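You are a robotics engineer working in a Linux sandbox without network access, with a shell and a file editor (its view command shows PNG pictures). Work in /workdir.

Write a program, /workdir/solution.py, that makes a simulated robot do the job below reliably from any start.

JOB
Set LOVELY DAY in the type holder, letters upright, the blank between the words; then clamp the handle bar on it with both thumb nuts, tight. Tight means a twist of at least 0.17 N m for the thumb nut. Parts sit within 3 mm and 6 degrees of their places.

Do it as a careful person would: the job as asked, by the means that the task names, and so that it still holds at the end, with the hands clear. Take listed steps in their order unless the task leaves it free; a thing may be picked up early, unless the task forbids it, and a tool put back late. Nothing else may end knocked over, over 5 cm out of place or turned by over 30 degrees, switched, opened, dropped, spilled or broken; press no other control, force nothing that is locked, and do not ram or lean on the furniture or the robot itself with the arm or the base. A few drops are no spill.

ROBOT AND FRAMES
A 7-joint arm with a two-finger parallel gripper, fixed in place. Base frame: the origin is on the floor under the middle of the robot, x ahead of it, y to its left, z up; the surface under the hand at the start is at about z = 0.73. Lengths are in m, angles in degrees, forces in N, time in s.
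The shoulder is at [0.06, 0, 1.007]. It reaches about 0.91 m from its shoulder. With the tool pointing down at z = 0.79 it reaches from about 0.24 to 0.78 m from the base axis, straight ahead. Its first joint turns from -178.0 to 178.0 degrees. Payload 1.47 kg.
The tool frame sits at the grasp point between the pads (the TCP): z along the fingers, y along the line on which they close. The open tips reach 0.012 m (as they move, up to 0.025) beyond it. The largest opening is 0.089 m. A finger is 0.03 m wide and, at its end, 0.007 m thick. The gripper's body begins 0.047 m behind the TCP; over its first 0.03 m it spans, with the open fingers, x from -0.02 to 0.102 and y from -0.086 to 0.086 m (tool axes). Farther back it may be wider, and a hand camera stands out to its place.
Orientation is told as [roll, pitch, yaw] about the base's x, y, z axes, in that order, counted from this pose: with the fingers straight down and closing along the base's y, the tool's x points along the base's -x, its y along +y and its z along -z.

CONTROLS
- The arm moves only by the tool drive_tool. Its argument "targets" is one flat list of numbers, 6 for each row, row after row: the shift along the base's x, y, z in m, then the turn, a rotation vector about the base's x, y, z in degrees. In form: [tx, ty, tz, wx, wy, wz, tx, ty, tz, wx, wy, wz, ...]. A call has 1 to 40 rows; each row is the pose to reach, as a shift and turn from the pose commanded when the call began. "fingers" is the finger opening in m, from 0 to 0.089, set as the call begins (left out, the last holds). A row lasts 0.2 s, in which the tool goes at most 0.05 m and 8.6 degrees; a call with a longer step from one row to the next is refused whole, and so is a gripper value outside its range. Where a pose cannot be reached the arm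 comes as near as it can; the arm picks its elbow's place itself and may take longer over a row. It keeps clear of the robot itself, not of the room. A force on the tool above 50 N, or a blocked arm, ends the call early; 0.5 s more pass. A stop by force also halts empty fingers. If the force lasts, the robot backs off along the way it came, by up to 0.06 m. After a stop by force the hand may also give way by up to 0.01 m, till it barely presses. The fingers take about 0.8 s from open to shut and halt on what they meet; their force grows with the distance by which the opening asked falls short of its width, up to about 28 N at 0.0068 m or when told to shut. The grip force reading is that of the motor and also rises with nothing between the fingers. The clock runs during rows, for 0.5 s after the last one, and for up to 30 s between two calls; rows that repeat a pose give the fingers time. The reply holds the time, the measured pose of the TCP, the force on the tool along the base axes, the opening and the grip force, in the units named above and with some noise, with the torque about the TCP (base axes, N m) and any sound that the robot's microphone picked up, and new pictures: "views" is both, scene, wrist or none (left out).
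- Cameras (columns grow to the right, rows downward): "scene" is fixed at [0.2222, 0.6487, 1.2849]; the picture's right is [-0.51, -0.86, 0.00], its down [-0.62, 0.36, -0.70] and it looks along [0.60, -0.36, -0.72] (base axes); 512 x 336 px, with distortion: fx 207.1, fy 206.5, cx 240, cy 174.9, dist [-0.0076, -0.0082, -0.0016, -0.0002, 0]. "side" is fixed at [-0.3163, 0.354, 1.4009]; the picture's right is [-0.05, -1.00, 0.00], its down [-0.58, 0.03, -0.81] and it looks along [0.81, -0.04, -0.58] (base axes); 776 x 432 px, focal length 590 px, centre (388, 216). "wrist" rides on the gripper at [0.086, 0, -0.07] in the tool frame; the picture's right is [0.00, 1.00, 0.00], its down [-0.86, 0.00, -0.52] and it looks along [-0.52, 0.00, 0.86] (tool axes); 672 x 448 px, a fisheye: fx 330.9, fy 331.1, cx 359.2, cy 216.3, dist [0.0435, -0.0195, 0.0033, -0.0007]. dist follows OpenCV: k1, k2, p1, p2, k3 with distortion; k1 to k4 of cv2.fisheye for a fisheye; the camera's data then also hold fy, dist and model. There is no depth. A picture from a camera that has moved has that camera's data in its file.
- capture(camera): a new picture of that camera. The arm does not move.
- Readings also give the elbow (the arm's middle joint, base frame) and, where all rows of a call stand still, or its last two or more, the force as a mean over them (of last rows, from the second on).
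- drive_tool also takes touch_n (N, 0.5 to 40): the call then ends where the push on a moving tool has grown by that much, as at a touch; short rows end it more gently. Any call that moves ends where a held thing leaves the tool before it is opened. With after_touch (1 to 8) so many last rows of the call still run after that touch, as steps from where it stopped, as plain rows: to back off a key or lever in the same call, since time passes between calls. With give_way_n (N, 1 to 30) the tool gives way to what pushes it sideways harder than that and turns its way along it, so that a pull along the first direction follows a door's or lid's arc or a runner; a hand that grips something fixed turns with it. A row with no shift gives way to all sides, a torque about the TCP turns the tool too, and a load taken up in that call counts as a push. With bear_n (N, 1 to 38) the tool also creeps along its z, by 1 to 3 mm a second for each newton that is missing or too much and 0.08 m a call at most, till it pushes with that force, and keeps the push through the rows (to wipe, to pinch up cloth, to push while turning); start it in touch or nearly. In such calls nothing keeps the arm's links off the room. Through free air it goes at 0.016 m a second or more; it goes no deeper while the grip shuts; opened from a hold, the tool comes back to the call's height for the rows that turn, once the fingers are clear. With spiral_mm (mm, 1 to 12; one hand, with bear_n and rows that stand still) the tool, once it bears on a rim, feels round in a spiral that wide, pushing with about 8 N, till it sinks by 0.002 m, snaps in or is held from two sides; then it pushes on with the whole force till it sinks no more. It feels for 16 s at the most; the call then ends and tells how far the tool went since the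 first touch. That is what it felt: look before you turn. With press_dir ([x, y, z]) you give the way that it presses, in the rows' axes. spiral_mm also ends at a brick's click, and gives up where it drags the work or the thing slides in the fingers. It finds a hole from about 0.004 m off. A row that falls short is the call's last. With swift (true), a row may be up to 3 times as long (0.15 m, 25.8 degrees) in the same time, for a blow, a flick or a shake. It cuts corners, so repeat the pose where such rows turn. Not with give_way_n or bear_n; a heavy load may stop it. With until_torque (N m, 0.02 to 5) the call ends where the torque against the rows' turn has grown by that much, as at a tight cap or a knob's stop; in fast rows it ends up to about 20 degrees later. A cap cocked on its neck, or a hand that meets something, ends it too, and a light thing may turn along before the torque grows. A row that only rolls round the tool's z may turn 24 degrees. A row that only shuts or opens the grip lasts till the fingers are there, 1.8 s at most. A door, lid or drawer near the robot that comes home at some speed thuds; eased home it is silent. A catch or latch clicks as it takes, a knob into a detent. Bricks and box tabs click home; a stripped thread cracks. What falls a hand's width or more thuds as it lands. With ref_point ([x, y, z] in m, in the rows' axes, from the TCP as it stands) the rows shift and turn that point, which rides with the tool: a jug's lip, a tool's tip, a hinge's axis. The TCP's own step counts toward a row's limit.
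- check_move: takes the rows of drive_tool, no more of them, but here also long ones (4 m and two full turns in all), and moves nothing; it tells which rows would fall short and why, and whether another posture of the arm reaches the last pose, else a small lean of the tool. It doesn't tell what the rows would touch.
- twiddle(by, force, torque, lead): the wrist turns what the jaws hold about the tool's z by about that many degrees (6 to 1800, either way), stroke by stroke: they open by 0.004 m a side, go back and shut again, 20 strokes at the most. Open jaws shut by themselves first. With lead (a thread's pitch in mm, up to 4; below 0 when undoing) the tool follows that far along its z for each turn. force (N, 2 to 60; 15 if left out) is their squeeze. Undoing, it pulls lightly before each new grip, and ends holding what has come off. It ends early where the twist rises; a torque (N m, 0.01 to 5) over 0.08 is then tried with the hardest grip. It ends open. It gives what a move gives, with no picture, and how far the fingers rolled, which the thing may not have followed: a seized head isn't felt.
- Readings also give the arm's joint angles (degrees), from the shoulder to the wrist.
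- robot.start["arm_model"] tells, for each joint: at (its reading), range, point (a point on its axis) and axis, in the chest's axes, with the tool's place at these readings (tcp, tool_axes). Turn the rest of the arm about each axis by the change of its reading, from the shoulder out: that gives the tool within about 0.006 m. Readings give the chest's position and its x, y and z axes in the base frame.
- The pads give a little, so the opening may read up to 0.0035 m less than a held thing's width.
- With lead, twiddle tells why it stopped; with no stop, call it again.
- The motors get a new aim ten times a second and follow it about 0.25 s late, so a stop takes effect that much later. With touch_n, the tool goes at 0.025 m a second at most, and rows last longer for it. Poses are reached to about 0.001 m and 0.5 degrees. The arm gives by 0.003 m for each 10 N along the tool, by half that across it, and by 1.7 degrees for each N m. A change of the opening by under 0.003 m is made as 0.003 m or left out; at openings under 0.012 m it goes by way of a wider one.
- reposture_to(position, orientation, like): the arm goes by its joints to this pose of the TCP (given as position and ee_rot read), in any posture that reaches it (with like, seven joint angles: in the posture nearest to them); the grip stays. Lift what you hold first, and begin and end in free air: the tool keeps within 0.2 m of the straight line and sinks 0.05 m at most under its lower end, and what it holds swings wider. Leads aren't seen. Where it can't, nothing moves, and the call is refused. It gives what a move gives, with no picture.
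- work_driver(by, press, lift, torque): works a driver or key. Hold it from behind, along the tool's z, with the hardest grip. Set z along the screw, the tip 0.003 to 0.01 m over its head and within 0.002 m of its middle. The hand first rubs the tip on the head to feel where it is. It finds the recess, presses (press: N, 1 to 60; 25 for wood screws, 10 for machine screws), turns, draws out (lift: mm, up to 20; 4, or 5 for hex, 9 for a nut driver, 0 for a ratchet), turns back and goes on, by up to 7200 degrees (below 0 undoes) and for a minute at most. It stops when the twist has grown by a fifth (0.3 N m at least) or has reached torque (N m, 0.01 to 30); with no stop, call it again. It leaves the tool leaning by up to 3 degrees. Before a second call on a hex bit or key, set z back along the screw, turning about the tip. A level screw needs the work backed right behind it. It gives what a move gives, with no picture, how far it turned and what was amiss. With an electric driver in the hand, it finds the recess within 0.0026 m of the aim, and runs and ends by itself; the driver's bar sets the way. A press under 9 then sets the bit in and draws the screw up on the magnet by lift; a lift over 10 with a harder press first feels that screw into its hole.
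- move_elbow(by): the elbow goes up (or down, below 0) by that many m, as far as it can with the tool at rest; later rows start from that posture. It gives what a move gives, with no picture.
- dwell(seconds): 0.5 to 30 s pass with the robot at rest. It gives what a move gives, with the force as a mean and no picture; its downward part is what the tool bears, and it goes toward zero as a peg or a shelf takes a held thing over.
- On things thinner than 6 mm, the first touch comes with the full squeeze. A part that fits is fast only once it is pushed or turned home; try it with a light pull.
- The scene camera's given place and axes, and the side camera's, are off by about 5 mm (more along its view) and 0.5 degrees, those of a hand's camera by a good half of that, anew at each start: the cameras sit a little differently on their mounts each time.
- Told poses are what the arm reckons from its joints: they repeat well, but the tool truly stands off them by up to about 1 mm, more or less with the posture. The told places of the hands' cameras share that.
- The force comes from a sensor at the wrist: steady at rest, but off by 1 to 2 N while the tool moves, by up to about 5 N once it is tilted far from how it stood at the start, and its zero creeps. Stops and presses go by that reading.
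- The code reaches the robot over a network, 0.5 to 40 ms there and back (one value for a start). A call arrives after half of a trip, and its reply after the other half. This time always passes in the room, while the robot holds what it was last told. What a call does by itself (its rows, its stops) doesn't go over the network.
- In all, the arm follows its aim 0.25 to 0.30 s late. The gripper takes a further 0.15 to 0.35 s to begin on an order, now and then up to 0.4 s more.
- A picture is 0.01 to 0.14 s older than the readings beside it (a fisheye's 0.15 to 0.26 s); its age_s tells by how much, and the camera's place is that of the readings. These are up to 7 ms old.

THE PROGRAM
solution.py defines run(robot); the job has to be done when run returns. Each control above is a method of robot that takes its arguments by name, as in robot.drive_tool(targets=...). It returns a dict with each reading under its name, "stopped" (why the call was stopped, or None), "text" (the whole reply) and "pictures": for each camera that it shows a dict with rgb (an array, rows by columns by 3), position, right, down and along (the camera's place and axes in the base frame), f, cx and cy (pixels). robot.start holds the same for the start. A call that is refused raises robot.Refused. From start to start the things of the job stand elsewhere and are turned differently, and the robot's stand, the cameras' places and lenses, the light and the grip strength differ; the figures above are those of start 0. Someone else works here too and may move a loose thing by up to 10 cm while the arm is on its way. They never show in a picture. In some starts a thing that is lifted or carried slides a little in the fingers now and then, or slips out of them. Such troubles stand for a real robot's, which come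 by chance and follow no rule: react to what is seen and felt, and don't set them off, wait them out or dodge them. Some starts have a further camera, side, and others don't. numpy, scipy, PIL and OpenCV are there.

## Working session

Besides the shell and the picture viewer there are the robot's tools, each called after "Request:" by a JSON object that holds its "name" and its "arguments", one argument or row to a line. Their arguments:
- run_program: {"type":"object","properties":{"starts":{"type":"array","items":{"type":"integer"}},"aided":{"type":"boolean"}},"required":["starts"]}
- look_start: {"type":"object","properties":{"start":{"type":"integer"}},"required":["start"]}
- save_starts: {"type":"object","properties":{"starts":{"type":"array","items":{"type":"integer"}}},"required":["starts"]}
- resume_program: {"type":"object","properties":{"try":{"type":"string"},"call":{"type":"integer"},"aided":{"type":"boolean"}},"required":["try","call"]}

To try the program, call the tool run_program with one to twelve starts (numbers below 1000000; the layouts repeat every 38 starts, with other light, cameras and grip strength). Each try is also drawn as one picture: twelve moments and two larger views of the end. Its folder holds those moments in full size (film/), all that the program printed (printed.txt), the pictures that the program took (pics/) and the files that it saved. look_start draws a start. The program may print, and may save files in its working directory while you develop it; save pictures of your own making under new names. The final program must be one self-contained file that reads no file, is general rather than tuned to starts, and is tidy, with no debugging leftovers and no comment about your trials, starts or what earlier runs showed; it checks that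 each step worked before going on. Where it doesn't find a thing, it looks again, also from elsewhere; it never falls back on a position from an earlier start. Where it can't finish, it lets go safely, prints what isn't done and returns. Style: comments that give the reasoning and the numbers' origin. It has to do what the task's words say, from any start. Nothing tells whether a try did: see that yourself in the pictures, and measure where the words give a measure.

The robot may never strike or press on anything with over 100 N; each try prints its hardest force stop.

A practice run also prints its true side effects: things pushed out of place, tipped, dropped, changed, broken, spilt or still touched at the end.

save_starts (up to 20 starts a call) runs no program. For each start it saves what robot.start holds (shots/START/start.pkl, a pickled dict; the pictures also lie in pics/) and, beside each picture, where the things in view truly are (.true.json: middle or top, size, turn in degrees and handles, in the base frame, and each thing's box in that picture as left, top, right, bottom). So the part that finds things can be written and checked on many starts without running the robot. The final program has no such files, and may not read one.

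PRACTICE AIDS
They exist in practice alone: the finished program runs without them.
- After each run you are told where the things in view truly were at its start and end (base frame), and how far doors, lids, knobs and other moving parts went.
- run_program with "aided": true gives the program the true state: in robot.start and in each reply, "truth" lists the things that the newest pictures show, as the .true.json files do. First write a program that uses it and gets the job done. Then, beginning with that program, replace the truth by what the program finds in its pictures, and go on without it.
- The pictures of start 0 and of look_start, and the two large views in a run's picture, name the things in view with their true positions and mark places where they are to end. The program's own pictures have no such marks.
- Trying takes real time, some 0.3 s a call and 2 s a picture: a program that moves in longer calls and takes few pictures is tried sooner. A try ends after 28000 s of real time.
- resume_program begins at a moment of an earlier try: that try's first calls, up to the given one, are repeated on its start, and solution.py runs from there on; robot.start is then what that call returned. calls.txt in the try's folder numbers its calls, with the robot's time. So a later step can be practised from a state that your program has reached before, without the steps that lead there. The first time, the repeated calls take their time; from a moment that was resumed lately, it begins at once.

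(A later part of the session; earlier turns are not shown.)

```bash
cd /workdir; sed -n 800,1190p solution.py
```

```text
def read_label(thing, pictures, solids=boxes()):
    """Gives a letter block the letter, and the one of its two headings, that its label matches best."""
    pictures = [p for p in pictures if label_shows(thing.pose, p, solids)]
    fits = []
    for letter, turn in itertools.product(LABELS, (0, 180)):
        guess = Thing(LETTER, thing.pose @ turned(2, turn), letter)
        score = matcher(guess, pictures, most=3)
        fits.append((score(guess.pose[None])[0], score, guess))
    fits = [(*climb(score, guess.pose, [0.5, 0.5, 0, 0, 0, 2], guess.pose[:3, :3], rounds=6), guess.letter)
            for _, score, guess in sorted(fits, key=lambda fit: -fit[0])[:3]]
    where, match, letter = max(fits, key=lambda fit: fit[1])
    thing.pose, thing.letter = (where, letter) if match > 0.7 else (thing.pose, None)


def settle_height(thing, picture, pictures):
    """Moves a sighted letter along its line of sight, if other pictures show that it stands on something."""
    ray = thing.at + TALL / 2 * MM * Z - picture.eye[:3, 3]
    poses = np.array([pose(ray / ray[2] * up * MM) @ thing.pose for up in range(36)])
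    scores = matcher(thing, [p for p in pictures if label_shows(thing.pose, p)])(poses)
    if scores.max() > scores[:3].max() + 0.1:
        thing.pose = poses[scores.argmax()]


def find_long_parts(scene, pictures):
    """Holder, type rest and nut block by their tops, the bar by its grip. A stance gives the height of that and
    the part's roll: the bar may stand on the table, the rest or the holder, or have fallen on either side."""
    things = []
    for kind, materials, length, width, stances in (
            (HOLDER, ["slate"], 264, 52, [(20, 0)]), (REST, ["brown"], 160, 170, [(18, 0)]),
            (NUT_BLOCK, ["wood"], 130, 50, [(12, 0)]),
            (BAR, ["brown", "wood"], 100, 18, [(46, 0), (46 + 18, 0), (46 + MOUNTED, 0), (9, 96), (9, -96)])):
        fits = []
        for height, roll in stances:
            grid = table_grid(scene.table, 2 * MM, height * MM)
            votes = vote(pictures, masks_of(pictures, *materials), grid, says=functools.partial(against_table, scene))
            where, share = fit_oblong(grid, votes, length, width)
            if share > 0.25:
                where = where @ turned(0, roll) @ pose(-stances[0][0] * MM * Z)
                fits.append(climb(matcher(Thing(kind, where), pictures), where, [1.5, 1.5, 0, 0, 0, 1.2]))
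        if fits:
            where, match = max(fits, key=lambda fit: fit[1])
            if kind is BAR:                 # it may have slipped from the fingers and lie askew on something
                askew, better = climb(matcher(Thing(kind, where), pictures), where, [1.5, 1.5, 3, 2, 2, 0.5])
                where = askew if better > match + 0.04 else where
            things.append(Thing(kind, where))
    return things


ATTITUDES = np.array([np.eye(3), spin(0, 180), spin(0, 90), spin(1, 90)])    # on either end, on either side


def fit_loose(kind, seed, pictures, masks, solids):
    """The pose of a nut or of a block's wood near a seed, and its match. Many poses are drawn by lot; those
    that lie best within the outlines in all pictures are judged by their edges and improved."""
    steps = np.arange(-30, 31, 2) * MM
    hull = vote(pictures, masks, seed + np.stack(np.meshgrid(steps, steps, steps, indexing="ij"), 3))
    score = matcher(Thing(kind, pose(seed)), pictures, solids)
    dice, count, fits = np.random.default_rng(0), 20000, []
    for leaning in (False, True):
        tries = np.tile(np.eye(4), (count, 1, 1))
        tries[:, :3, 3] = seed + dice.normal(0, [3, 3, 6], (count, 3)) * MM
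        tries[:, :3, :3] = (Rotation.random(count, dice).as_matrix() if leaning else
                            spin(2, dice.uniform(0, 360, count)) @ dice.choice(ATTITUDES, count))
        points = spread_out(tries, 0.93 * kind.edges[::4, :3])
        inside = ndimage.map_coordinates(hull, ((points - seed) / MM / 2 + 15).T, order=0).mean(0)
        tries = tries[np.argsort((points[..., 2].min(1) < TABLE - MM) - inside)[:1000]]
        spread = np.array([1, 1, 1, 5 * leaning, 5 * leaning, 5])
        rough = [climb(score, t, spread, rounds=5) for t in tries[np.argsort(-score(tries))[:6]]]
        fits.append(climb(score, max(rough, key=lambda fit: fit[1])[0], spread / 2))
    return fits[int(fits[1][1] > fits[0][1] + 0.03)]        # more freedom always fits a little better


def name_block(wood, pictures, solids):
    """A letter block has its label on one end of the wood and its rubber on the other; the blank has neither."""
    solids = np.concatenate([solids, wood @ BLANK.solids])
    label = np.c_[oblong(12, 16), np.full(4, 15.5)] * MM
    rubber = np.c_[np.vstack([oblong(12, 16), oblong(6, 17), oblong(13, 8)]), np.full(12, -17)] * MM
    ends = [wood, wood @ turned(0, 180)]
    signs = [vote(pictures, masks_of(pictures, "white"), carry(end, label), solids).mean()
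             + 2 * vote(pictures, masks_of(pictures, "rubber"), carry(end, rubber), solids).mean() for end in ends]
    if max(signs) < 0.25:
        return Thing(BLANK, max(ends, key=lambda end: end[2, 2]))
    thing = Thing(LETTER, ends[np.argmax(signs)] @ pose((0, 0, (15 - TALL / 2) * MM)))
    if thing.upright:
        read_label(thing, pictures)
    return thing


def settle_nut(where):
    """A nut is round, so its y is taken level. Its fitted height is 2 mm in doubt, which the table's is not."""
    where = levelled(where)
    lying = NUT.on_table(where)
    return lying if where[2, 3] < lying[2, 3] + 3 * MM else where


def find_loose(scene, pictures, things, kind, material, count):
    """Adds nuts or blocks wherever the pictures agree on their material and nothing known explains it."""
    def says(picture, points):
        known = picture.masks["white"].copy()
        for thing in things:
            if thing.kind in ((NUT,) if kind is NUT else (NUT, LETTER, BLANK, NUT_BLOCK)):
                known |= picture.outline(carry(thing.pose, thing.kind.edges[:, :3]))
        on_stud = points[..., 2] > TABLE + 50 * MM
        return (against_table(scene, picture, points) | on_stud) * picture.sample(~known, points)

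    grid = np.array([table_grid(scene.table, 3 * MM, h * MM) for h in (8, 15, 22, 29, 58)])
    worth = np.ones(grid.shape[:3], bool)
    worth[-1] = False
    for holder in (t for t in things if t.kind is HOLDER and kind is NUT):
        worth[-1] = np.linalg.norm(abs(carry(inverse(holder.pose), grid[-1])[..., :2]) - [STUD * MM, 0], axis=2) < 0.02
    masks = masks_of(pictures, material)
    outlines = masks if kind is NUT else masks_of(pictures, material, "rubber", "white")
    for (mask, picture), thing in itertools.product(zip(outlines, pictures), things):
        if thing.letter:                    # a known label is no part of a block that lies beside it
            mask &= ~(picture.outline(carry(thing.pose, FACE)) & picture.masks["white"])
    for _ in range(count + 2):
        votes = np.zeros(worth.shape)
        votes[worth] = vote(pictures, masks, grid[worth], says=says)
        worth &= votes > 0.15
        votes = ndimage.gaussian_filter(votes, (0, 2, 2))
        if count <= 0 or votes.max() < 0.35:
            break
        seed = grid.reshape(-1, 3)[votes.argmax()]
        solids = bodies(things)
        where, match = fit_loose(kind, seed, pictures, outlines, solids)
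        if match > 0.42 and all(apart(where, t.pose) > 12 * MM for t in things if t.kind in (NUT, LETTER, BLANK)):
            things.append(Thing(NUT, settle_nut(where)) if kind is NUT else name_block(where, pictures, solids))
            count -= 1
        else:
            worth &= np.linalg.norm(grid - seed, axis=3) > 15 * MM


def sticks_out(seat, pictures):
    """Whether a block lies across its pocket. It then hides 4 mm or more of the holder that a seated one does not."""
    beside = carry(seat, lattice(np.arange(-6, 7, 3), np.arange(-25, 26), 0.8) * MM)
    line = seat @ boxes((-60, 60, -12, 12, -15, 17))        # the seated blocks, with 2 mm to spare
    return vote(pictures, masks_of(pictures, "wood"), beside, line).mean(1).sum() > 2


def find_seated_blank(pictures, holder):
    """Between letters, little of the blank shows but its top, so each pocket is searched for that."""
    seats = [holder.pose @ pose(np.array([x, 0, TYPE_HEIGHT - 15]) * MM) for x in POCKETS]
    top = np.c_[oblong(10, 14), np.full(4, 15)] * MM
    return [Thing(BLANK, seat) for seat in seats
            if vote(pictures, masks_of(pictures, "wood"), carry(seat, top)).min() > 0.6
            and not sticks_out(seat, pictures)]


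def find_things(scene, pictures):
    things = find_long_parts(scene, pictures)
    holders = [t for t in things if t.kind is HOLDER]
    for (thing, picture), *more in group_labels(pictures, scene, holders):
        witnessed = any(t.letter == thing.letter and p is not picture for t, p in more) and thing.letter
        settle_height(thing, picture, pictures)
        if all(apart(thing.pose, t.pose) > 12 * MM for t in things if t.kind is LETTER):
            read_label(thing, pictures, bodies(things))
            thing.letter = thing.letter or witnessed
            if thing.letter:                # in one picture alone, a leaning block may pass for a standing one
                things.append(thing)
    for holder in holders:
        things += find_seated_blank(pictures, holder)
    find_loose(scene, pictures, things, NUT, "brass", 2)
    find_loose(scene, pictures, things, BLANK, "wood", len(WORDS) - sum(t.kind in (LETTER, BLANK) for t in things))
    return things


# ---------------------------------------------------------------- choosing grasps and moves

Grasp = namedtuple("Grasp", "cost grip width")      # grip: the thing's pose in the tool frame
Goal = namedtuple("Goal", "cost pose")
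Move = namedtuple("Move", "cost thing grasp goal")
SLACK = 8 * MM                                      # the least that the fingers open beyond a thing's width


def holds(thing):
    """How the pads can close on a thing: the line they close on, the width there, a cost, and points to cover."""
    x, y, z = thing.pose[:3, :3].T
    if thing.kind is NUT:
        wheel = carry(thing.pose, np.outer(np.linspace(-3, 8.5, 5), Z * MM))
        if thing.round:
            return [(line, 24 * MM, 0, wheel) for line in spin(2, np.arange(0, 180, 15)) @ y]
        across = unit(np.cross(y, Z))               # a poor hold, but it gets a tipped nut out of a corner
        width = extent(thing.solids, across) + extent(thing.solids, -across)
        return [(y, 24 * MM, 0, wheel), (across, width, 6, thing.at[None])]
    if thing.kind is BAR:                           # the grip is round, so the hand may lean away from the wall
        lines = [y * c + z * s for c, s, _ in spin(2, np.arange(-90, 90, 18)) @ X]
        return [(line, 18 * MM, 8 * abs(line[2]), (thing.pose @ GRIP)[None, :3, 3]) for line in lines]
    if thing.kind is HOLDER:                        # by the top of one stud, over the type
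        return [(x, 6 * MM, 0, carry(thing.pose, np.linspace((STUD, 0, 38), (STUD, 0, 52), 8) * MM))]
    body = carry(thing.solids[0], list(itertools.product(np.linspace(-1, 1, 7), repeat=3)))
    return [(y, 20 * MM, 0, body), (x, 16 * MM, 0.5, body), (z, np.ptp(body @ z), 3, body)]


def grasp_at(line, points, tilt, offset, bite):
    """The tool's pose with the tips a bite (mm) past the nearest of the points, and shifted aside by an offset."""
    down = unit(line[2] * line - Z)
    along = Rotation.from_rotvec(tilt * line, degrees=True).apply(down)
    aside = np.cross(line, along)
    tips = (points @ along).min() + bite * MM
    middle = points[points @ along < tips].mean(0)
    return pose(middle + (tips - TIPS - middle @ along) * along + offset * MM * aside, np.c_[aside, line, along])


def grasps(thing):
    """All ways to take a thing. Tilts of 36 and 54 degrees add up to the quarter turn that stands a thing up.

    A finger is twice as wide as a block, so offsets keep it off the next block.
    """
    offsets, bites = (0,) if thing.kind is BAR else (0, 6, -6), (11, 7.5)
    if not thing.upright:                           # the tips' corners leave little choice over the table
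        offsets, bites = range(-12, 13, 3), (11, 9, 7, 5)
    found = []
    for (line, width, cost, points), side, tilt, offset, bite in itertools.product(
            holds(thing), (1, -1), (0, 12, -12, 24, -24, 36, -36, 45, -45, 54, -54), offsets, bites):
        if abs(line[2]) < 0.6:
            tool = grasp_at(side * line, points, tilt, offset, bite)
            found.append(Grasp(cost + (tilt / 20) ** 2 + abs(offset) / 20 + (11 - bite) / 2,
                               inverse(tool) @ thing.pose, width))
    return sorted(found, key=lambda grasp: grasp.cost)


class Planner:
    """Finds moves whose poses are in reach and whose ways down are clear. Costs count about 1 for each
    drawback of the size of a 20 degree tilt."""

    def __init__(self, scene, arm):
        self.scene, self.arm = scene, arm
        self.dice, self.whim = np.random.default_rng(0), 0      # after a mishap, chance varies the choice

    def effort(self, tool, width, solids, load=boxes(), slack=SLACK):
        """The cost of coming straight down to a pose and of gripping there; inf if blocked or out of reach."""
        opening = width + slack
        hand = tool @ hand_boxes(opening, width)
        if -extent(hand, -Z) < TABLE + 1.5 * MM:
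            return np.inf
        to_wall = clearance(hand, self.scene.wall)
        if to_wall < 5 * MM:
            return np.inf
        gap = clearance(np.concatenate([raised(hand, h * MM) for h in (0, 15, 35)]), solids)
        if gap < 1.2 * MM:
            return np.inf
        q, strain = self.arm.kinematics.solve(tool)
        if q is None or clearance(self.arm.body(q, opening)[-2:], np.concatenate([solids, self.scene.wall])) < 5 * MM:
            return np.inf
        strain = max(strain, self.arm.kinematics.solve(self.arm.above(tool, load))[1])
        return strain + max(0, 1.5 - gap / (3 * MM)) + max(0, 2 - to_wall / (15 * MM))

    def placing(self, kind, grasp, goals, solids, limit=np.inf):
        """The cheapest of some goals for a thing in a grasp, with its cost; None if all cost more than a limit."""
        best = None
        for goal in goals:
            if goal.cost < limit:
                tool = goal.pose @ inverse(grasp.grip)
                cost = goal.cost + 4 * (1 + tool[2, 2])
                cost += self.effort(tool, grasp.width, solids, grasp.grip @ kind.solids)
                if cost < limit:
                    best, limit = Goal(cost, goal.pose), cost
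        return best

    def direct(self, thing, goals, but=()):
        """The cheapest move that takes a thing to one of some goals in one go, or None."""
        solids, best = self.scene.solids(but=(thing, *but)), Move(np.inf, None, None, None)
        others = self.scene.solids(but=(thing, *but, *self.scene.all(HOLDER)))
        goals = [goal for goal in goals if clearance(goal.pose @ thing.kind.solids, others) > -2 * MM]
        ups = np.reshape([goal.pose[2, :3] for goal in goals], (-1, 3))
        lean = np.radians(70 if thing.kind is BAR and not thing.upright else 60)        # the most for the hand
        for grasp in grasps(thing):
            if grasp.cost > best.cost:
                break
            fitting = list(itertools.compress(goals, ups @ grasp.grip[2, :3] < -np.cos(lean)))
            if fitting:
                cost = grasp.cost + self.whim * self.dice.random()
                cost += self.effort(thing.pose @ inverse(grasp.grip), grasp.width, solids)
                goal = cost < best.cost and self.placing(thing.kind, grasp, fitting, solids, best.cost - cost)
                if goal:
                    best = Move(cost + goal.cost, thing, grasp, goal.pose)
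        return best if best.thing else None

    def parking(self, thing, attitude=np.eye(3), spots=3):
        """Poses on the table in an attitude, at the few spots that are most open and in easy reach."""
        scene, solids = self.scene, self.scene.solids(but=(thing,))
        rests = pose(axes=attitude) @ thing.kind.solids
        radius = max(extent(rests, X), extent(rests, Y))
        choice = []
        for point in table_grid(scene.table, 30 * MM, 0, -0.06).reshape(-1, 3):
            reach = (point - self.arm.kinematics.shoulder)[:2]
            if 0.3 < np.linalg.norm(reach) < 0.62 and abs(heading(reach)) < 95:
                speck = pose(point + 12 * MM * Z) @ boxes((-1, 1, -1, 1, -1, 1))
                room = min(clearance(speck, solids[1:]), clearance(speck, scene.wall) - 0.06, radius + 0.1)
                cost = np.linalg.norm(point - thing.at) - 20 * room + self.whim * self.dice.random() / 5
                choice.append((cost, *point))
        goals, taken = [], []
        for _, *point in sorted(choice):
            if len(taken) < spots and all(np.linalg.norm(np.subtract(point, other)) > 0.05 for other in taken):
                poses = [pose(point + extent(rests, -Z) * Z, spin(2, yaw) @ attitude) for yaw in range(0, 360, 30)]
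                poses = [p for p in poses if clearance(p @ thing.kind.solids, solids[1:]) > 15 * MM
                         and scene.has_room(p @ thing.kind.solids)]
                goals += [Goal(len(taken) / 2, p) for p in poses]
                taken += [point] if poses else []
        return goals

    def stages(self, thing, goals):
        """Pairs of stops on the table and of what is to be reached from there, the most direct ones first."""
        def stops(attitudes, spots=1):
            drops = (0, 3, 6, 9) if thing.kind is NUT and not thing.upright else (0,)   # tilted tips reach below a nut
            return [Goal(cost + drop ** 2 / 6, raised(where, drop * MM)) for attitude in attitudes
                    for cost, where in self.parking(thing, attitude, spots) for drop in drops]

        standing = stops(spin(0, [0, 180] if thing.kind is BLANK else [0]), 3)
        yield standing, goals
        if thing.upright:
            return
        if thing.kind is BAR:               # the hand can't turn it all the way, but it rights itself from 35 degrees
            nearer = stops(spin(0, [22, -22]), 3)
            yield nearer, []
        else:
            nearer = stops([spin(axis, turn) for axis in (0, 1) for turn in (90, -90)])
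            yield nearer, standing
        yield stops([thing.pose[:3, :3]]), standing + nearer

    def toward(self, thing, goals, but=()):
        """The first move toward some goals, by way of the table where it takes more than one grasp.

        Without goals, the thing is to stand upright in the open. None if there is no way.
        """
        move = goals and thing.upright and self.direct(thing, goals, but)
        if move:
            return move
        for stops, onward in self.stages(thing, goals):
            for _ in range(6):
                move = self.direct(thing, stops, but)
                if not move:
                    break
                if not onward or self.direct(Thing(thing.kind, thing.kind.on_table(move.goal)), onward, (thing, *but)):
                    return move
                stops = [goal for goal in stops if np.linalg.norm(turn_between(goal.pose, move.goal)) > 40]
        return None

    def next_move(self, choices, goals, keep):
        """The next move for the handiest of some things, or else one that takes something out of its way."""
        for plan in (lambda t: goals and t.upright and self.direct(t, goals), lambda t: self.toward(t, goals)):
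            moves = [move for move in map(plan, choices) if move]
            if moves:
                return min(moves, key=lambda move: move.cost)
        thing = choices[0]
        ends = np.concatenate([thing.solids] + [goal.pose @ thing.kind.solids for goal in goals[:1]])
        near = sorted((t for t in self.scene.all(LETTER, BLANK, NUT, BAR) if t is not thing and t not in keep),
                      key=lambda t: clearance(t.solids, ends))[:4]
        for crowd in [[t] for t in near] + [near]:
            if self.toward(thing, goals, crowd):
                for other in crowd:
                    move = self.toward(other, [])
                    if move:
                        return move
        raise Trouble(f"no way was found to move the {thing.kind.name}")

    def stroke(self, nut, home):
        """The tool's pose in the middle of the longest stroke that turns a nut on its stud, and its half angle.

        The bar's post stands 19 mm from the stud, so a long stroke needs the fingers set off or leaning away.
        """
        solids, step, best = self.scene.solids(but=(nut,)), 7.5, (0, None)
        nut = Thing(NUT, home)                              # there is least room at the end of the thread
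        wheel = holds(nut)[0][3]
        for tilt, offset in itertools.product((0, 12, -12, 20, -20, 36, -36, 50, -50), (9, -9)):
            tools = [grasp_at(line, wheel, tilt, offset, 10) for line in spin(2, np.arange(0, 360, step)) @ X]
            efforts = np.array([self.effort(tool, 24 * MM, solids) for tool in tools])
            # A stroke is driven by rows, so it must neither change the posture nor near the last joint's stop.
            joints = np.array([self.arm.kinematics.solve(tool)[0] or np.full(7, 999) for tool in tools])
            efforts[(abs(joints - np.roll(joints, 1, 0)).max(1) > 20) | (abs(joints[:, 6]) > 158)] = np.inf
            for count in range(13, int(best[0]), -1):
                worst = np.max([np.roll(efforts, -k) for k in range(count)], 0)
                if worst.min() < 8:
                    first = tools[worst.argmin()]
                    best = count, about(nut.at, (count - 1) * step / 2) @ first
                    break
            if best[0] >= 10:
                break
        if best[0] < 5:
            raise Trouble("there is no room to turn a thumb nut")
        return best[1], (best[0] - 1) * step / 2


# ---------------------------------------------------------------- looking

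class Eyes:
    """Takes the pictures and keeps the scene up to date."""

    def __init__(self, robot, scene, arm):
```

```bash
cd /workdir; sed -n 1190,1470p solution.py
```

```text
    def __init__(self, robot, scene, arm):
        self.scene, self.arm = scene, arm
        self.first = [Picture(data, arm.at @ hand_boxes(arm.width)) for data in robot.start["pictures"].values()]
        self.lens = carry(inverse(arm.at), robot.start["pictures"]["wrist"]["position"])
        self.askew = None                   # the camera's true pose in its told one, once that is known

    def picture(self):
        picture = self.arm.picture()
        picture.eye = picture.told if self.askew is None else picture.told @ self.askew
        return picture

    def look(self, target, facing, slant, distance):
        """A picture of a point, taken toward a heading and slanting that much from the vertical, or None.

        The aim is 16 degrees off the tool's z, in the part of the picture that the fingers leave free.
        A view that is out of reach or too near the wall is tried again from nearer the robot.
        """
        arm, scene = self.arm, self.scene
        axes = pose(axes=spin(2, facing) @ spin(1, 16 - slant)) @ DOWN
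        lens = target + distance * spin(2, facing) @ spin(1, -slant) @ Z
        inward = unit((arm.kinematics.shoulder + 0.25 * scene.table[:3, 1] - lens) * [1, 1, 0])
        for back, swing in itertools.product(np.arange(0, 0.25, 0.03), (0, 25, -25)):
            tool = pose(lens + back * inward, spin(2, swing)) @ axes @ pose(-self.lens)
            q, strain = arm.kinematics.solve(tool)
            if strain < 4:
                body = arm.body(q, arm.width)
                if (clearance(body, scene.wall) > 36 * MM and clearance(body, scene.solids()) > 15 * MM
                        and -extent(body, -Z) > scene.sky and arm.travel(tool)):
                    return self.picture()
        return None

    def close_up(self, target):
        """Two near pictures of a point, from either side along the table."""
        self.arm.fingers(WIDE)
        pictures = [self.look(target, heading(self.scene.table[:3, 0]) + facing, 15, 0.21) for facing in (0, 180)]
        return [picture for picture in pictures if picture]

    def overview(self):
        """The first pictures may miss the ends of the table, so the hand looks at both from high up.

        From afar, the table's back edge is found only to 15 mm, so the wall is taken to stand right on it.
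        """
        scene = self.scene
        scene.set_table(find_table(self.first), wall_gap=0)
        ahead = heading(scene.table[:3, 1])
        more = [self.look(spin(2, ahead + side) @ [0.5, 0, TABLE], ahead + 180, 5, 0.38) for side in (25, -25)]
        scene.set_table(find_table(self.first + [p for p in more if p]), wall_gap=0)

    def sweep(self, passes):
        """Passes along the table, each at a depth (-1 front, 1 back), toward a heading and at a slant."""
        table, (length, width) = self.scene.table, HALF
        foot = carry(inverse(table), self.arm.kinematics.shoulder)[0]
        stops = np.linspace(min(length - 0.1, foot + 0.5) - 0.04, max(-length + 0.1, foot - 0.45) + 0.04, 5)
        pictures = [self.look(carry(table, (along, depth * width, 0)), heading(table[:3, 0]) + facing, slant, 0.27)
                    for k, (depth, facing, slant) in enumerate(passes) for along in stops[::(-1) ** k]]
        return [picture for picture in pictures if picture]

    def survey(self, is_complete):
        """Finds everything anew. Three directions keep any part from hiding behind another; if a part is
        missing all the same, three more follow."""
        scene, pictures = self.scene, []
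        self.arm.fingers(WIDE)
        if self.askew is None:
            self.overview()
        for passes in ([(0.6, -90, 0), (-0.45, 0, 20), (0.15, 180, 20)], [(-0.7, -90, 0), (0.4, 0, 5), (-0.5, 180, 5)]):
            pictures += self.sweep(passes)
            if self.askew is None:
                for _ in range(2):          # with a rough correction, more of the sightings are matched up
                    askew = calibrate(group_labels(pictures, scene))
                    for picture in pictures:
                        picture.eye = picture.told @ askew
                scene.set_table(find_table(pictures), wall_gap=13 * MM)         # measured: 15 to 17 mm
                self.askew = askew
            scene.things = find_things(scene, pictures)
            if is_complete():
                return
        raise Trouble("not all the parts are in sight")

    def glance(self):
        """A picture from where the hand is. Bare table in the place of a part means that someone moved it."""
        picture = self.picture()
        for thing in self.scene.things:
            core = carry(thing.solids[0], list(itertools.product((-0.6, 0, 0.6), repeat=3)))
            core = core[picture.sees(core, self.arm.at @ self.arm.load[:1]) & (picture.detail(core) > 0.8)]
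            if len(core) > 12 and picture.sample(picture.masks["bare"], core).mean() > 0.6:
                raise Trouble(f"the {thing.kind.name} is no longer where it was")
        return picture

    def refit(self, thing, pictures, spread, riders=()):
        """The pose of a thing near its supposed one, as some pictures show it.

        Letters that ride on it count too, since their labels are far sharper marks than any edge.
        """
        def hiding(part):
            others = [t for t in self.scene.things if t is not part]
            return np.concatenate([bodies(others), self.arm.at @ self.arm.load[:1]])

        def labelled(part):
            return part.letter and any(label_shows(part.pose, picture, hiding(part)) for picture in pictures)

        parts = [thing] + list(filter(labelled, riders))
        scores = [(matcher(part, pictures, hiding(part)), inverse(thing.pose) @ part.pose) for part in parts]
        where, match = climb(lambda poses: np.mean([score(poses @ at) for score, at in scores], 0), thing.pose, spread)
        if match < (0.65 if labelled(thing) else 0.22 if thing.kind is HOLDER else 0.33):
            raise Trouble(f"the {thing.kind.name} is not where it should be")
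        return where


# ---------------------------------------------------------------- handling

GENTLE = 4          # N: twice the force sensor's error in motion, and too little to shift the loose holder
# Shifts with which to feel for a hole: like a sunflower's seeds they fill a disc of 3 mm evenly, from the middle out.
ASIDE = [pose(0.6 * MM * np.sqrt(k) * spin(2, 137.5 * k) @ X) for k in range(25)]


class Hand:
    """Picks things up and puts them down. All that goes down goes slowly and stops at a touch of a few newtons."""

    def __init__(self, scene, arm, eyes, planner):
        self.scene, self.arm, self.eyes, self.planner = scene, arm, eyes, planner
        self.held = None                    # the thing in the fingers, with the pose from which it was taken
        self.grasp = None

    def hover(self, tool):
        if not self.arm.travel(self.arm.above(tool, self.arm.load)):
            raise Trouble("the arm finds no way through the air")
        self.check_grip()

    def lower(self, tool, step=0.04, touch=GENTLE):
        """Goes down to a pose; tells how far short of it a touch ended the move."""
        self.arm.line(tool, step, touch_n=touch)
        self.check_grip()
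        return self.arm.at[2, 3] - tool[2, 3]

    def press(self, force, sway=0):
        """Bears down for a while, perhaps swaying to and fro in three directions; tells how far the hand sank."""
        arm, aim, height = self.arm, self.arm.aim, self.arm.at[2, 3]
        ways = spin(2, [0, 60, 120] if sway else [0]) @ X
        arm.drive([pose(side * sway * way) @ aim for way in ways for side in (1, 1, -1, -1, -1, 1, 0)],
                  bear_n=force, press_dir=[0, 0, -1])
        arm.aim = raised(aim, arm.at[2, 3] - aim[2, 3] - 0.5 * MM * force)     # measured: the command leads by that
        self.check_grip()
        return height - arm.at[2, 3]

    def ease_in(self, tool, up):
        """Lowers a block into its pocket, which leaves it 0.6 mm of play, to a height over the tool's pose at home.

        A block that only rubs goes on under a steady push. One that bears on the rim, 15 to 21 mm short,
        is lifted off and tried a little aside. Such pushes turn it in the fingers, so ten tries are the most.
        """
        def short():
            return self.arm.at[2, 3] - tool[2, 3]

        for aside in ASIDE[:10]:
            self.lower(raised(aside @ tool, 24 * MM))
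            if self.lower(raised(aside @ tool, up - MM)) < 3 * MM:
                return
            while short() > up + 2 * MM and self.press(8) > MM:
                pass
            self.arm.line(raised(self.arm.at, MM))
            if short() < 14.5 * MM:
                return
            if short() > 24 * MM:
                break
            self.arm.line(raised(self.arm.at, 24 * MM - short()))
        raise Trouble(f"the {self.held.kind.name} does not go into its pocket")

    def slip_over(self, tool, drop, swing):
        """Lowers the bar or a nut over the studs, which leave it 1 mm of play; there it sinks deeper by a drop.

        Where it lands on a stud's tip, it is lifted off and tried a little aside, and turned by up to a swing.
        The bar can also catch 6 mm short of home; swaying frees it.
        """
        highest = drop
        for k, aside in enumerate(ASIDE):
            aside = aside @ about(tool[:3, 3], swing * np.sin(2 * k))
            self.lower(raised(aside @ tool, highest + 4 * MM))
            short = self.lower(raised(aside @ tool, -MM), step=2 * MM, touch=3) - MM
            highest = max(highest, short)
            if short < highest - 0.6 * drop:
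                for sway in (1.5 * MM, 1.5 * MM, 2.5 * MM):
                    short -= self.press(5, sway) if short > 1.5 * MM else 0
                if short < 7.5 * MM:
                    return
            if highest > drop + 8 * MM:
                break
            self.arm.line(raised(self.arm.at, highest + 4 * MM - short))
        raise Trouble(f"the {self.held.kind.name} does not go over the stud")

    def rise(self):
        self.arm.line(self.arm.above(self.arm.aim, self.arm.load), step=0.015)
        self.check_grip()

    def holding(self):
        """The pads give, so the opening reads up to 3.5 mm less than the width."""
        return self.held is not None and -3.5 * MM < self.arm.width - self.grasp.width < 2 * MM

    def check_grip(self):
        if self.held and not self.holding():
            raise Trouble(f"the {self.held.kind.name} is not in the fingers")

    def opening(self, tool, width, but):
        """The wider of two openings, where the neighbours leave room for it."""
        solids = self.scene.solids(but=(but,))
        wide, narrow = (self.planner.effort(tool, width, solids, slack=k * SLACK) for k in (2, 1))
        return width + SLACK * (2 if wide < narrow + 0.6 else 1)

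    def take(self, thing, grasp):
        arm, tool = self.arm, thing.pose @ inverse(grasp.grip)
        arm.fingers(self.opening(tool, grasp.width, thing))
        self.hover(tool)
        spin_doubt = 0 if thing.round else 1 if thing.kind is BAR else 3
        thing.pose = self.eyes.refit(thing, [self.eyes.glance()], [1.5, 1.5, 0, 0, 0, spin_doubt])
        tool = thing.pose @ inverse(grasp.grip)
        short = self.lower(tool)
        if short > 3 * MM:
            raise Trouble(f"the fingers met something beside the {thing.kind.name}")
        if arm.reply["stopped"]:            # a tip is on the table
            arm.line(raised(arm.at, 1.5 * MM))
        arm.fingers(0)
        self.held, self.grasp = thing, grasp._replace(grip=inverse(arm.at) @ thing.pose)
        self.grasp.grip[1, 3] = grasp.grip[1, 3]        # the pads have centred it
        self.scene.things.remove(thing)
        arm.load = self.grasp.grip @ thing.kind.solids
        self.check_grip()

    def release(self, where):
        arm, thing = self.arm, self.held
        arm.fingers(self.opening(arm.at, self.grasp.width, None))
        self.held, arm.load, thing.pose = None, boxes(), where
        self.scene.things.append(thing)
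        if abs(arm.at[2, 1]) > 0.7:         # the hand lies on its side, with one finger under the thing
            arm.line(arm.aim @ pose(-35 * MM * Z), step=0.01, touch_n=10)
        self.rise()

    def tool_for(self, goal):
        return goal @ inverse(self.grasp.grip)

    def park(self, goal):
        """Puts the held thing down on the table and makes sure that it stays as it was put."""
        thing = self.held
        self.hover(self.tool_for(goal))
        self.eyes.glance()
        if self.lower(raised(self.tool_for(goal), -MM)) > 10 * MM:
            raise Trouble(f"something is in the way under the {thing.kind.name}")
        if thing.kind is BAR and goal[2, 2] > 0.85:         # it rights itself
            goal = pose(goal[:3, 3], spin(2, heading(goal[:3, 0])))
        self.release(thing.kind.on_table(goal))
        pictures = self.eyes.close_up(thing.at)
        thing.pose = self.eyes.refit(thing, pictures, [2, 2, 0, 0, 0, 3])
        if thing.kind is BLANK and thing.pose[2, 2] < -0.9:
            thing.pose = thing.pose @ turned(0, 180)
        if thing.kind is LETTER and thing.upright and not thing.letter:
            read_label(thing, pictures)
            if not thing.letter:
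                raise Trouble("a label can't be read")

    def let_go(self):
        """After a mishap: what is still held goes back where it came from, and the hand into free air."""
        arm = self.arm
        if self.holding():
            tool = self.held.pose @ inverse(self.grasp.grip)
            try:
                self.rise()
                self.hover(tool)
            except Trouble:
                tool = raised(arm.aim, TABLE + extent(arm.aim @ arm.load, -Z))
            if self.holding():
                arm.line(tool, touch_n=GENTLE)
        self.held, arm.load = None, boxes()
        if arm.reply["grip_force"] > 5:     # fingers that are open already could only push something over
            arm.fingers(min(WIDE, max(arm.width + SLACK, 0.02)))
        self.rise()


# ---------------------------------------------------------------- the job

STEPS = ("setting the type", "laying the handle bar on it", "starting the thumb nuts", "tightening them")
MISHAPS = 15                    # each of the 13 parts may slip from the fingers once, and then some
ENGAGED, HOME = 57, 51.3        # mm: the middle of a nut that has dropped onto its thread, and of one on the plate
PITCH = 1 * MM                  # measured, and the usual one on a stud of 6 mm
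```

```bash
cd /workdir; sed -n 1470,1750p solution.py
```

```text
PITCH = 1 * MM                  # measured, and the usual one on a stud of 6 mm
STUD_ROOM = 85 * MM             # from a stud to the wall: the 68 mm out to the hand's knuckles, and a margin
SNUG = 0.1                      # N m: clearly more than the 0.03 of a nut that runs free
ENOUGH = 0.21                   # N m: the 0.17 asked for, and the 0.04 by which readings scatter
TIGHT = 0.26                    # N m: the aim; weak fingers may slip round the nut a little before that


class Job:
    def __init__(self, robot):
        self.scene = Scene()
        self.arm = Arm(robot, self.scene)
        self.eyes = Eyes(robot, self.scene, self.arm)
        self.planner = Planner(self.scene, self.arm)
        self.hand = Hand(self.scene, self.arm, self.eyes, self.planner)
        self.done = 0                       # how many of the steps
        self.holder_came_from = None

    # ------------------------------------------------------------ what stands where

    @property
    def holder(self):
        return self.scene.all(HOLDER)[0]

    def seat(self, k):
        middle = TYPE_HEIGHT - (15 if WORDS[k] == " " else TALL / 2)
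        return self.holder.pose @ pose(np.array([POCKETS[k], 0, middle]) * MM)

    def on_stud(self, end, height):
        return self.holder.pose @ pose(np.array([end * STUD, 0, height]) * MM)

    def blocks_for(self, k):
        return [t for t in self.scene.all(LETTER, BLANK) if (t.letter if t.kind is LETTER else " ") == WORDS[k]]

    def block_in(self, k):
        """The right block, if it sits in a pocket the right way round."""
        for thing in self.blocks_for(k):
            along = thing.pose[:3, 0] @ self.holder.pose[:3, 0]
            if thing.upright and apart(thing.pose, self.seat(k)) < 3 * MM and (
                    abs(along) if thing.kind is BLANK else along) > np.cos(np.radians(6)):
                return thing
        return None

    def bar_on(self):
        """The bar, if both its holes are round the studs; a nut takes it the last 6 mm down."""
        for bar in self.scene.all(BAR):
            holes = carry(inverse(self.holder.pose) @ bar.pose, np.outer(ENDS, STUD * MM * X)) / MM
            if (abs(abs(holes) - [STUD, 0, MOUNTED + 2]) < [4, 4, 7]).all():
                return bar
        return None

    def nut_on(self, end):
        return next((t for t in self.scene.all(NUT) if t.pose[2, 2] > 0.95 and t.at[2] > TABLE + 45 * MM
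                     and np.hypot(*(t.at - self.on_stud(end, 0)[:3, 3])[:2]) < 6 * MM), None)

    def mounted(self):
        """Everything that is in its place on the holder."""
        things = [*map(self.block_in, range(len(WORDS))), self.bar_on(), *map(self.nut_on, ENDS)]
        return [thing for thing in things if thing]

    def take_stock(self):
        """After a survey: settles which way the text runs, and tells whether all parts have been found."""
        scene = self.scene
        if [len(scene.all(kind)) for kind in (HOLDER, BAR, NUT)] != [1, 1, 2]:
            return False
        # The holder is alike at both ends. The text is to be upright for the robot, unless it has been begun.
        ways = []
        for _ in ENDS:
            self.holder.pose = self.holder.pose @ turned(2, 180)
            ways.append((len(self.mounted()) + 0.1 * self.holder.pose[:3, 1] @ self.holder.at, self.holder.pose))
        self.holder.pose = max(ways, key=lambda way: way[0])[1]
        over_type = self.holder.pose @ boxes((-100, 100, -20, 20, 30, 90))
        if self.done and clearance(scene.all(BAR)[0].solids, over_type) < 0:        # it hides the proofread type
            scene.things = [t for t in scene.things if t.kind not in (LETTER, BLANK)]
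            return True
        letters = Counter(t.letter for t in scene.all(LETTER) if t.letter)
        return len(scene.all(LETTER)) == len(WORDS) - 1 and len(scene.all(BLANK)) == 1 and letters <= Counter(WORDS)

    def find_holder(self, pictures, yaw_doubt=0):
        """Refits the holder, with all that is on it, and gives the correction."""
        change = self.eyes.refit(self.holder, pictures, [0.8, 0.8, 0, 0, 0, yaw_doubt], self.mounted())
        change = change @ inverse(self.holder.pose)
        for thing in self.mounted() + [self.holder]:
            thing.pose = change @ thing.pose
        return change

    # ------------------------------------------------------------ bringing parts to the holder

    def fetch(self, choices, goals):
        """Regrasps and clears the way as needed, and ends holding one of some things; gives the goal for it."""
        for _ in range(6):
            move = self.planner.next_move(choices, goals, self.mounted())
            self.hand.take(move.thing, move.grasp)
            self.hand.rise()
            if any(move.goal is goal.pose for goal in goals):
                return move.goal
            self.hand.park(move.goal)
            if not goals and move.thing.upright and move.thing in choices:
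                return None
        raise Trouble(f"the {choices[0].kind.name} can't be got into a good grasp")

    def insert(self, goal, up=0):
        """Brings the held thing to its place on the holder, lets go of it that much higher, and sees that it is in."""
        hand, thing = self.hand, self.hand.held
        hand.hover(hand.tool_for(raised(goal, up)))
        is_block = thing.kind in (LETTER, BLANK)            # the bar and the nuts hide too much to tell the heading
        goal = self.find_holder([self.eyes.glance()], yaw_doubt=0.3 * is_block) @ goal
        if is_block:
            hand.ease_in(hand.tool_for(goal), up)
        elif thing.kind is BAR:
            hand.slip_over(hand.tool_for(goal), drop=17 * MM, swing=0.5)
        else:
            hand.slip_over(hand.tool_for(goal), drop=4 * MM, swing=0)
        hand.release(goal)
        self.confirm(thing, [self.eyes.glance()])

    def confirm(self, thing, pictures):
        """The thing is to be seen where it belongs. Seen aslant, one that is stuck too high seems shifted."""
        seen = self.eyes.refit(thing, pictures, [0.7, 0.7, 0, 0, 0, 0])
        lying = thing.kind is BLANK and sticks_out(thing.pose, pictures)        # it has no label to vouch for it
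        if lying or apart(seen, thing.pose) > (5 if thing.kind is BAR else 3) * MM:
            raise Trouble(f"the {thing.kind.name} has not settled in its place")

    def set_type(self):
        for thing in self.scene.all(LETTER):
            if not thing.letter:            # a label is read once its block stands upright
                self.fetch([thing], [])
        if not self.take_stock():
            raise Trouble("the labels do not spell the words")
        for k in range(len(WORDS)):
            if self.block_in(k):
                continue
            # Where the fingers have no room beside the neighbours, a block is let go part of the way in.
            goals = [Goal(cost, raised(self.seat(k), up * MM) @ turned(2, turn))
                     for cost, up in ((0, 0), (4, 9), (5, 12.5)) for turn in ((0, 180) if WORDS[k] == " " else (0,))]
            goal = self.fetch([t for t in self.blocks_for(k) if t not in self.mounted()], goals)
            up = goal[2, 3] - self.seat(k)[2, 3]
            self.insert(raised(goal, -up), up)

    def draw_out(self):
        """Beside the wall the hand has no room for the nuts, so the holder is drawn out, by less than the 5 cm
        that a thing may move. It goes end by end, by its studs: drawn as a whole, it would tip."""
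        scene, hand, back = self.scene, self.hand, self.scene.table[:3, 1]
        for _ in range(6):
            holder = self.holder
            nearer_end = Thing(HOLDER, holder.pose @ turned(2, 180 * (holder.pose[:3, 0] @ back < 0)))
            lacking = STUD_ROOM - clearance(nearer_end.solids[1:], scene.wall)
            # Drawn by one end, a bar's middle follows a third of the way across it, and all the way along it.
            follows = (1 + 2 * nearer_end.pose[:3, 0] @ back) / 3
            way = min(lacking + 7 * MM, (46 * MM - np.linalg.norm(holder.at - self.holder_came_from)) / follows)
            if lacking < 0 or way < 5 * MM:
                return
            shift = pose(-way * back)
            in_the_way = [t for t in scene.all(NUT, BAR) if clearance(shift @ holder.solids, t.solids) < 15 * MM]
            if in_the_way:
                self.fetch(in_the_way[:1], [])
                continue
            move = self.planner.direct(nearer_end, [Goal(0, shift @ nearer_end.pose)], [holder, *self.mounted()])
            if not move:
                return
            holder.pose = nearer_end.pose
            hand.take(holder, move.grasp)
            self.arm.line(shift @ self.arm.aim, step=3 * MM, touch_n=15)
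            hand.release(shift @ holder.pose)
            self.eyes.survey(self.take_stock)

    def proofread(self):
        """Looks over the whole line before the bar covers it. Its length also gives the holder's exact heading."""
        line = [self.block_in(k) for k in range(len(WORDS))]
        if not all(line):
            raise Trouble("a block is out of its pocket")
        pictures = self.eyes.close_up(self.holder.at + TALL * MM * Z)
        self.find_holder(pictures, yaw_doubt=0.3)
        for block in line:
            self.confirm(block, pictures)

    def mount_bar(self):
        goals = [Goal(0, raised(self.holder.pose, MOUNTED * MM) @ turned(2, turn)) for turn in (0, 180)]
        self.insert(self.fetch(self.scene.all(BAR), goals))

    def start_nut(self, end):
        goals = [Goal(0, self.on_stud(end, ENGAGED) @ turned(2, turn)) for turn in range(0, 360, 20)]
        self.insert(self.fetch([t for t in self.scene.all(NUT) if t not in self.mounted()], goals))

    # ------------------------------------------------------------ turning the nuts

    def twist(self, nut):
        """The torque that a nut holds against the hand: the one about the TCP, and that of the force on its lever."""
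        return self.arm.reply["moment"][2] + np.cross(self.arm.at[:3, 3] - nut.at, self.arm.force)[2]

    def turn_nut(self, end, most, torque, step):
        """Turns a nut on, stroke by stroke, by at most some degrees or until it holds a torque; gives what it held.

        The torque is read after each step of so many degrees. The highest reading may be a jolt, so the next counts.
        """
        arm, hand, nut = self.arm, self.hand, self.nut_on(end)
        home = self.on_stud(end, HOME)
        middle, half = self.planner.stroke(nut, home)
        middle = pose(-home[:3, 3]) @ middle

        def round_stud(first, last, row=24):
            """The tool's poses from one angle of the stroke to another. A still row lets the fingers shut or open."""
            angles = np.linspace(first, last, int(np.ceil(abs(last - first) / row)) + 1)
            return [arm.aim] + [pose(nut.at, spin(2, angle)) @ middle for angle in angles[1:]]

        start = round_stud(0, half)[-1]
        arm.fingers(24 * MM + SLACK)
        hand.hover(start)
        nut.pose = self.eyes.refit(nut, [self.eyes.glance()], [1, 1, 0, 0, 0, 0])
        if not self.nut_on(end):
            raise Trouble("a thumb nut is not on its stud")
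        if hand.lower(round_stud(0, half)[-1]) > 3 * MM:
            raise Trouble("the fingers met something beside a thumb nut")
        twists = [0, 0]
        for _ in range(int(most / 2 / half)):
            free, angle = self.twist(nut), half
            while angle > -half and twists[0] < torque:
                last, angle = angle, max(angle - step, -half)
                arm.drive(round_stud(last, angle)[last < half:], fingers=0, swift=True)
                if not -3.5 * MM < arm.width - 24 * MM < 2.5 * MM:
                    raise Trouble("a thumb nut is not in the fingers")
                twists = sorted(twists + [self.twist(nut) - free])[-2:]
            nut.pose = raised(nut.pose, -min(PITCH * (half - angle) / 360, nut.at[2] - home[2, 3]))
            arm.drive(round_stud(angle, half), fingers=24 * MM + SLACK, swift=True)
            if arm.reply["stopped"]:
                raise Trouble("the hand was held up beside a thumb nut")
            if twists[0] >= torque:
                break
        hand.rise()
        return twists[0]

    def tighten(self):
        """A nut that is tightened alone levers the bar up at the other end. So both are spun down to 1 mm over
        the plate, one is made snug, and then they are tightened in turn, the last time to check."""
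        for end in ENDS:
            gap = self.nut_on(end).at[2] - TABLE - HOME * MM
            if gap > 1.5 * MM:
                self.turn_nut(end, (gap - MM) / PITCH * 360, SNUG, step=90)
        for end, torque in ((1, SNUG), (-1, TIGHT), (1, TIGHT), (-1, TIGHT)):
            if self.turn_nut(end, 1200, torque, step=7.5) < min(torque, ENOUGH):
                raise Trouble("a thumb nut does not get tight")

    # ------------------------------------------------------------ the whole

    def work(self):
        """Surveys the table and does whatever is still to do."""
        self.eyes.survey(self.take_stock)
        if self.holder_came_from is None:
            self.holder_came_from = self.holder.at.copy()
        if self.scene.all(LETTER):
            self.done = 0
            self.set_type()
            self.draw_out()
            self.proofread()
        self.done = 1
        if not self.bar_on():
            self.mount_bar()
        self.done = 2
        for end in ENDS:
            if not self.nut_on(end):
                self.start_nut(end)
        self.done = 3
        self.tighten()
        self.done = 4


def run(robot):
    job = Job(robot)
    for mishaps in range(MISHAPS):
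        try:
            job.work()
            break
        except (Trouble, robot.Refused) as trouble:
            print(f"Mishap: {trouble}.")
            job.hand.let_go()
            job.planner.whim = mishaps
            if job.arm.knocks > 1:          # the room is not as it seems, so going on would not be safe
                break
    job.arm.line(raised(job.arm.aim, 0.05))
    print(f"Not done: {', '.join(STEPS[job.done:])}." if STEPS[job.done:] else "Done: the type is set and clamped.")
```

```bash
cd /workdir; cat runs/069_start299/printed.txt | head -30; ls runs/069_start299; ls runs/069_start299/pics | grep png | awk -F_ '{printf "%s ", $1}' | tail -c 1500; echo; cat dev/rq.py; cat dev/rp.py; cat dev/q15.py; cat dev/resume2.py; cat dev/mont.py
```

```text
Mishap: the held thing left the tool.
Mishap: the held thing left the tool.
Mishap: the fingers met something beside the handle bar.
Mishap: the fingers met something beside the handle bar.
Mishap: the fingers met something beside the handle bar.
Mishap: the fingers met something beside the handle bar.
Mishap: the fingers met something beside the handle bar.
Mishap: the fingers met something beside the handle bar.
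Mishap: the fingers met something beside the handle bar.
Mishap: the fingers met something beside the handle bar.
Mishap: the fingers met something beside the handle bar.
Mishap: the fingers met something beside the handle bar.
Mishap: the fingers met something beside the handle bar.
Mishap: no way was found to move the handle bar.
Mishap: the fingers met something beside the handle bar.
Not done: laying the handle bar on it, starting the thumb nuts, tightening them.
calls.txt
film
film.png
pics
printed.txt
solution.py
000 000 000 007 011 016 020 022 025 027 031 034 036 039 041 047 050 053 055 058 063 073 083 090 098 1003 1005 1007 1009 1011 1019 104 112 116 121 136 141 147 153 159 167 174 180 186 192 196 203 208 213 219 225 232 239 244 251 261 264 266 268 270 273 275 278 280 282 288 290 292 295 297 303 313 326 332 337 345 358 364 373 391 394 400 408 418 420 422 425 427 430 432 434 436 438 445 447 449 451 453 461 468 470 472 474 476 479 482 484 486 488 494 496 498 500 502 510 517 519 521 523 525 528 530 532 534 537 543 545 547 549 551 559 566 568 570 572 574 577 579 581 583 585 592 594 596 598 600 605 611 613 615 617 619 622 624 626 628 630 636 639 641 643 645 652 660 662 664 666 668 671 673 675 677 679 685 687 689 691 693 701 708 710 712 714 716 719 721 723 725 727 733 735 738 740 742 749 755 757 759 761 764 767 769 771 773 775 781 783 785 787 789 794 800 802 804 806 808 811 813 815 817 819 825 827 829 831 833 841 848 850 852 854 856 859 861 863 865 867 873 875 877 879 881 886 892 894 896 898 900 903 905 907 909 911 917 919 921 923 925 930 936 938 940 942 944 947 949 951 953 955 961 963 965 967 969 978 980 982 984 986 989 991 993 995 997 
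"""rebuild the program's state offline from the pictures of an untraced run"""
from rp import *
import os
def calib(run,lo,hi):
    f='cache/cal_%s.pkl'%run
    if not os.path.exists(f):
        P=pics(run,lo,hi,np.eye(4)); sc=Scene(); sc.set_table(find_table(P),0)
        for _ in range(2):
            a=calibrate(group_labels(P,sc))
            for p in P: p.eye=p.told@a
        pickle.dump((a,find_table(P)),open(f,'wb'))
    a,tb=pickle.load(open(f,'rb')); sc=Scene(); sc.set_table(tb,.013); return a,sc
def job_of(sc,start=3,done=2):
    job=Job(Fake(pickle.load(open('/workdir/shots/%d/start.pkl'%start,'rb'))))
    job.scene.__dict__.update(sc.__dict__); job.done=done; print('stock',job.take_stock()); return job
def show(T): print([(nm(t),(t.at/MM).round(1).tolist(),round(float(np.degrees(np.arccos(t.pose[2,2]))))) for t in T if t.kind is not LETTER or not t.upright],''.join(nm(t) for t in T if t.kind is LETTER))
"""load wrist pictures from a run's pics folder"""
import sys,json,glob,pickle,time; sys.path.insert(0,'/workdir/dev')
from sol import *
from PIL import Image
np.set_printoptions(precision=2,suppress=True,linewidth=200)
MOUNT=pose((0.086,0,-0.07),Rotation.from_matrix(np.transpose([[0,1,0],[-.856,0,-.517],[-.517,0,.856]])).as_matrix())
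def pics(run,lo,hi,askew=None):
    if askew is None: askew=pickle.load(open('/workdir/runs/%s/fit001.pkl'%run,'rb'))['askew']
    out=[]
    for f in sorted(glob.glob('/workdir/runs/%s/pics/*_wrist.png'%run)):
        n=int(f.split('/')[-1].split('_')[0])
        if lo<=n<=hi:
            d=json.load(open(f[:-3]+'json')); d['rgb']=np.array(Image.open(f).convert('RGB'))
            p=Picture(d); p.hand=p.told@inverse(MOUNT)@hand_boxes(WIDE); p.eye=p.told@askew; p.rgb=d['rgb']; out.append(p)
    return out
def scene_of(s):
    f=[k for k in range(s%38,80,38) if glob.glob('/workdir/dev/cache/all%d.pkl'%k)][0]
    A,tb,half,T=pickle.load(open('/workdir/dev/cache/all%d.pkl'%f,'rb')); sc=Scene(); sc.set_table(tb,.013); return sc
def nm(t): return (t.letter or {'letter block':'?','blank block':'_'}.get(t.kind.name,t.kind.name.split()[-1]))+('' if t.upright else '~')
KINDS={k.name:k for k in (LETTER,BLANK,NUT,HOLDER,BAR,REST,NUT_BLOCK)}
def survey(f):
    d=pickle.load(open('/workdir/runs/'+f,'rb')); sc=Scene(); sc.set_table(d['table'],.013); P=[]
    for data,hand,eye in d['pics']:
        p=Picture(data,hand); p.eye=eye; p.rgb=np.asarray(data['rgb']); P.append(p)
    return sc,P
class Fake:
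    class Refused(Exception): pass
    def __init__(s,st): s.start=st
def state(run,n,start=3):
    """scene and arm at a saved fit"""
    d=pickle.load(open('/workdir/runs/%s/fit%03d.pkl'%(run,n),'rb'))
    s=pickle.load(open(sorted(glob.glob('/workdir/runs/%s/survey*.pkl'%run))[0],'rb')); sc=Scene(); sc.set_table(s['table'],.013)
    sc.things=[Thing(KINDS[k],w,l) for k,w,l in d['things']]
    arm=Arm(Fake(pickle.load(open('/workdir/shots/%d/start.pkl'%start,'rb'))),sc); arm.note(d['reply']); arm.aim=arm.at
    return d,sc,arm
from rp import *
import multiprocessing as mp, os,re
def one(f):
    scene,pictures=survey(f); out=[]
    for height,roll in [(46,0),(64,0),(81,0),(9,96),(9,-96)]:
        grid=table_grid(scene.table,2*MM,height*MM)
        votes=vote(pictures,masks_of(pictures,'brown','wood'),grid,says=functools.partial(against_table,scene))
        where,share=fit_oblong(grid,votes,100,18)
        where=where@turned(0,roll)@pose(-46*MM*Z)
        w,m=climb(matcher(Thing(BAR,where),pictures),where,[1.5,1.5,0,0,0,1.2])
        out.append(m)
    return f+' up %.2f side %.2f'%(max(out[:3]),max(out[3:]))
F=[]
for t in sorted(glob.glob('/workdir/runs/04*/trace.txt')):
    S=sorted(glob.glob(os.path.dirname(t)+'/survey*.pkl')); k=0; last=''
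    for l in open(t):
        if 'PICK' in l: last=l
        if 'SURVEY' in l:
            if 'PICK bar' in last and k<len(S): F.append(S[k].split('runs/')[1])
            k+=1
print(len(F))
with mp.Pool(2) as p:
    for r in p.imap(one,F[-70:]): print(r,flush=True)
"""dev: go on with the job in a resumed (untraced) try; needs shots/START/start.pkl and cache/cal_RUN.pkl (rq.calib)"""
from resume import *
def prepared(robot,run,start,done):
    st=pickle.load(open('/workdir/shots/%d/start.pkl'%start,'rb'))
    class Rb:
        start=st
        def __getattr__(s,k): return getattr(robot,k)
    job=Job(Rb()); job.arm.note(robot.start); job.arm.aim=job.arm.at; job.done=done
    job.eyes.askew,tb=pickle.load(open('/workdir/dev/cache/cal_%s.pkl'%run,'rb')); job.scene.set_table(tb,.013)
    return job
def finish(robot,job):
    sol.Job=lambda r:job; sol.run(robot)
import sys,cv2,numpy as np
def mont(files,out,cols=2,scale=1.0,gamma=0.7):
    ims=[]
    for f in files:
        im=cv2.imread(f) if isinstance(f,str) else f
        im=(255*(im/255.)**gamma).astype(np.uint8)
        im=cv2.resize(im,None,fx=scale,fy=scale,interpolation=cv2.INTER_CUBIC if scale>1 else cv2.INTER_AREA)
        if isinstance(f,str): cv2.putText(im,f.split('/')[-1][:-4],(5,18),0,0.55,(0,255,255),1)
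        ims.append(im)
    H=max(i.shape[0] for i in ims);W=max(i.shape[1] for i in ims)
    ims=[cv2.copyMakeBorder(i,0,H-i.shape[0],0,W-i.shape[1],0) for i in ims]
    while len(ims)%cols: ims.append(np.zeros_like(ims[0]))
    cv2.imwrite(out,np.vstack([np.hstack(ims[i:i+cols]) for i in range(0,len(ims),cols)]))
if __name__=='__main__':
    mont(sys.argv[4:],sys.argv[1],int(sys.argv[2]),float(sys.argv[3]))
```

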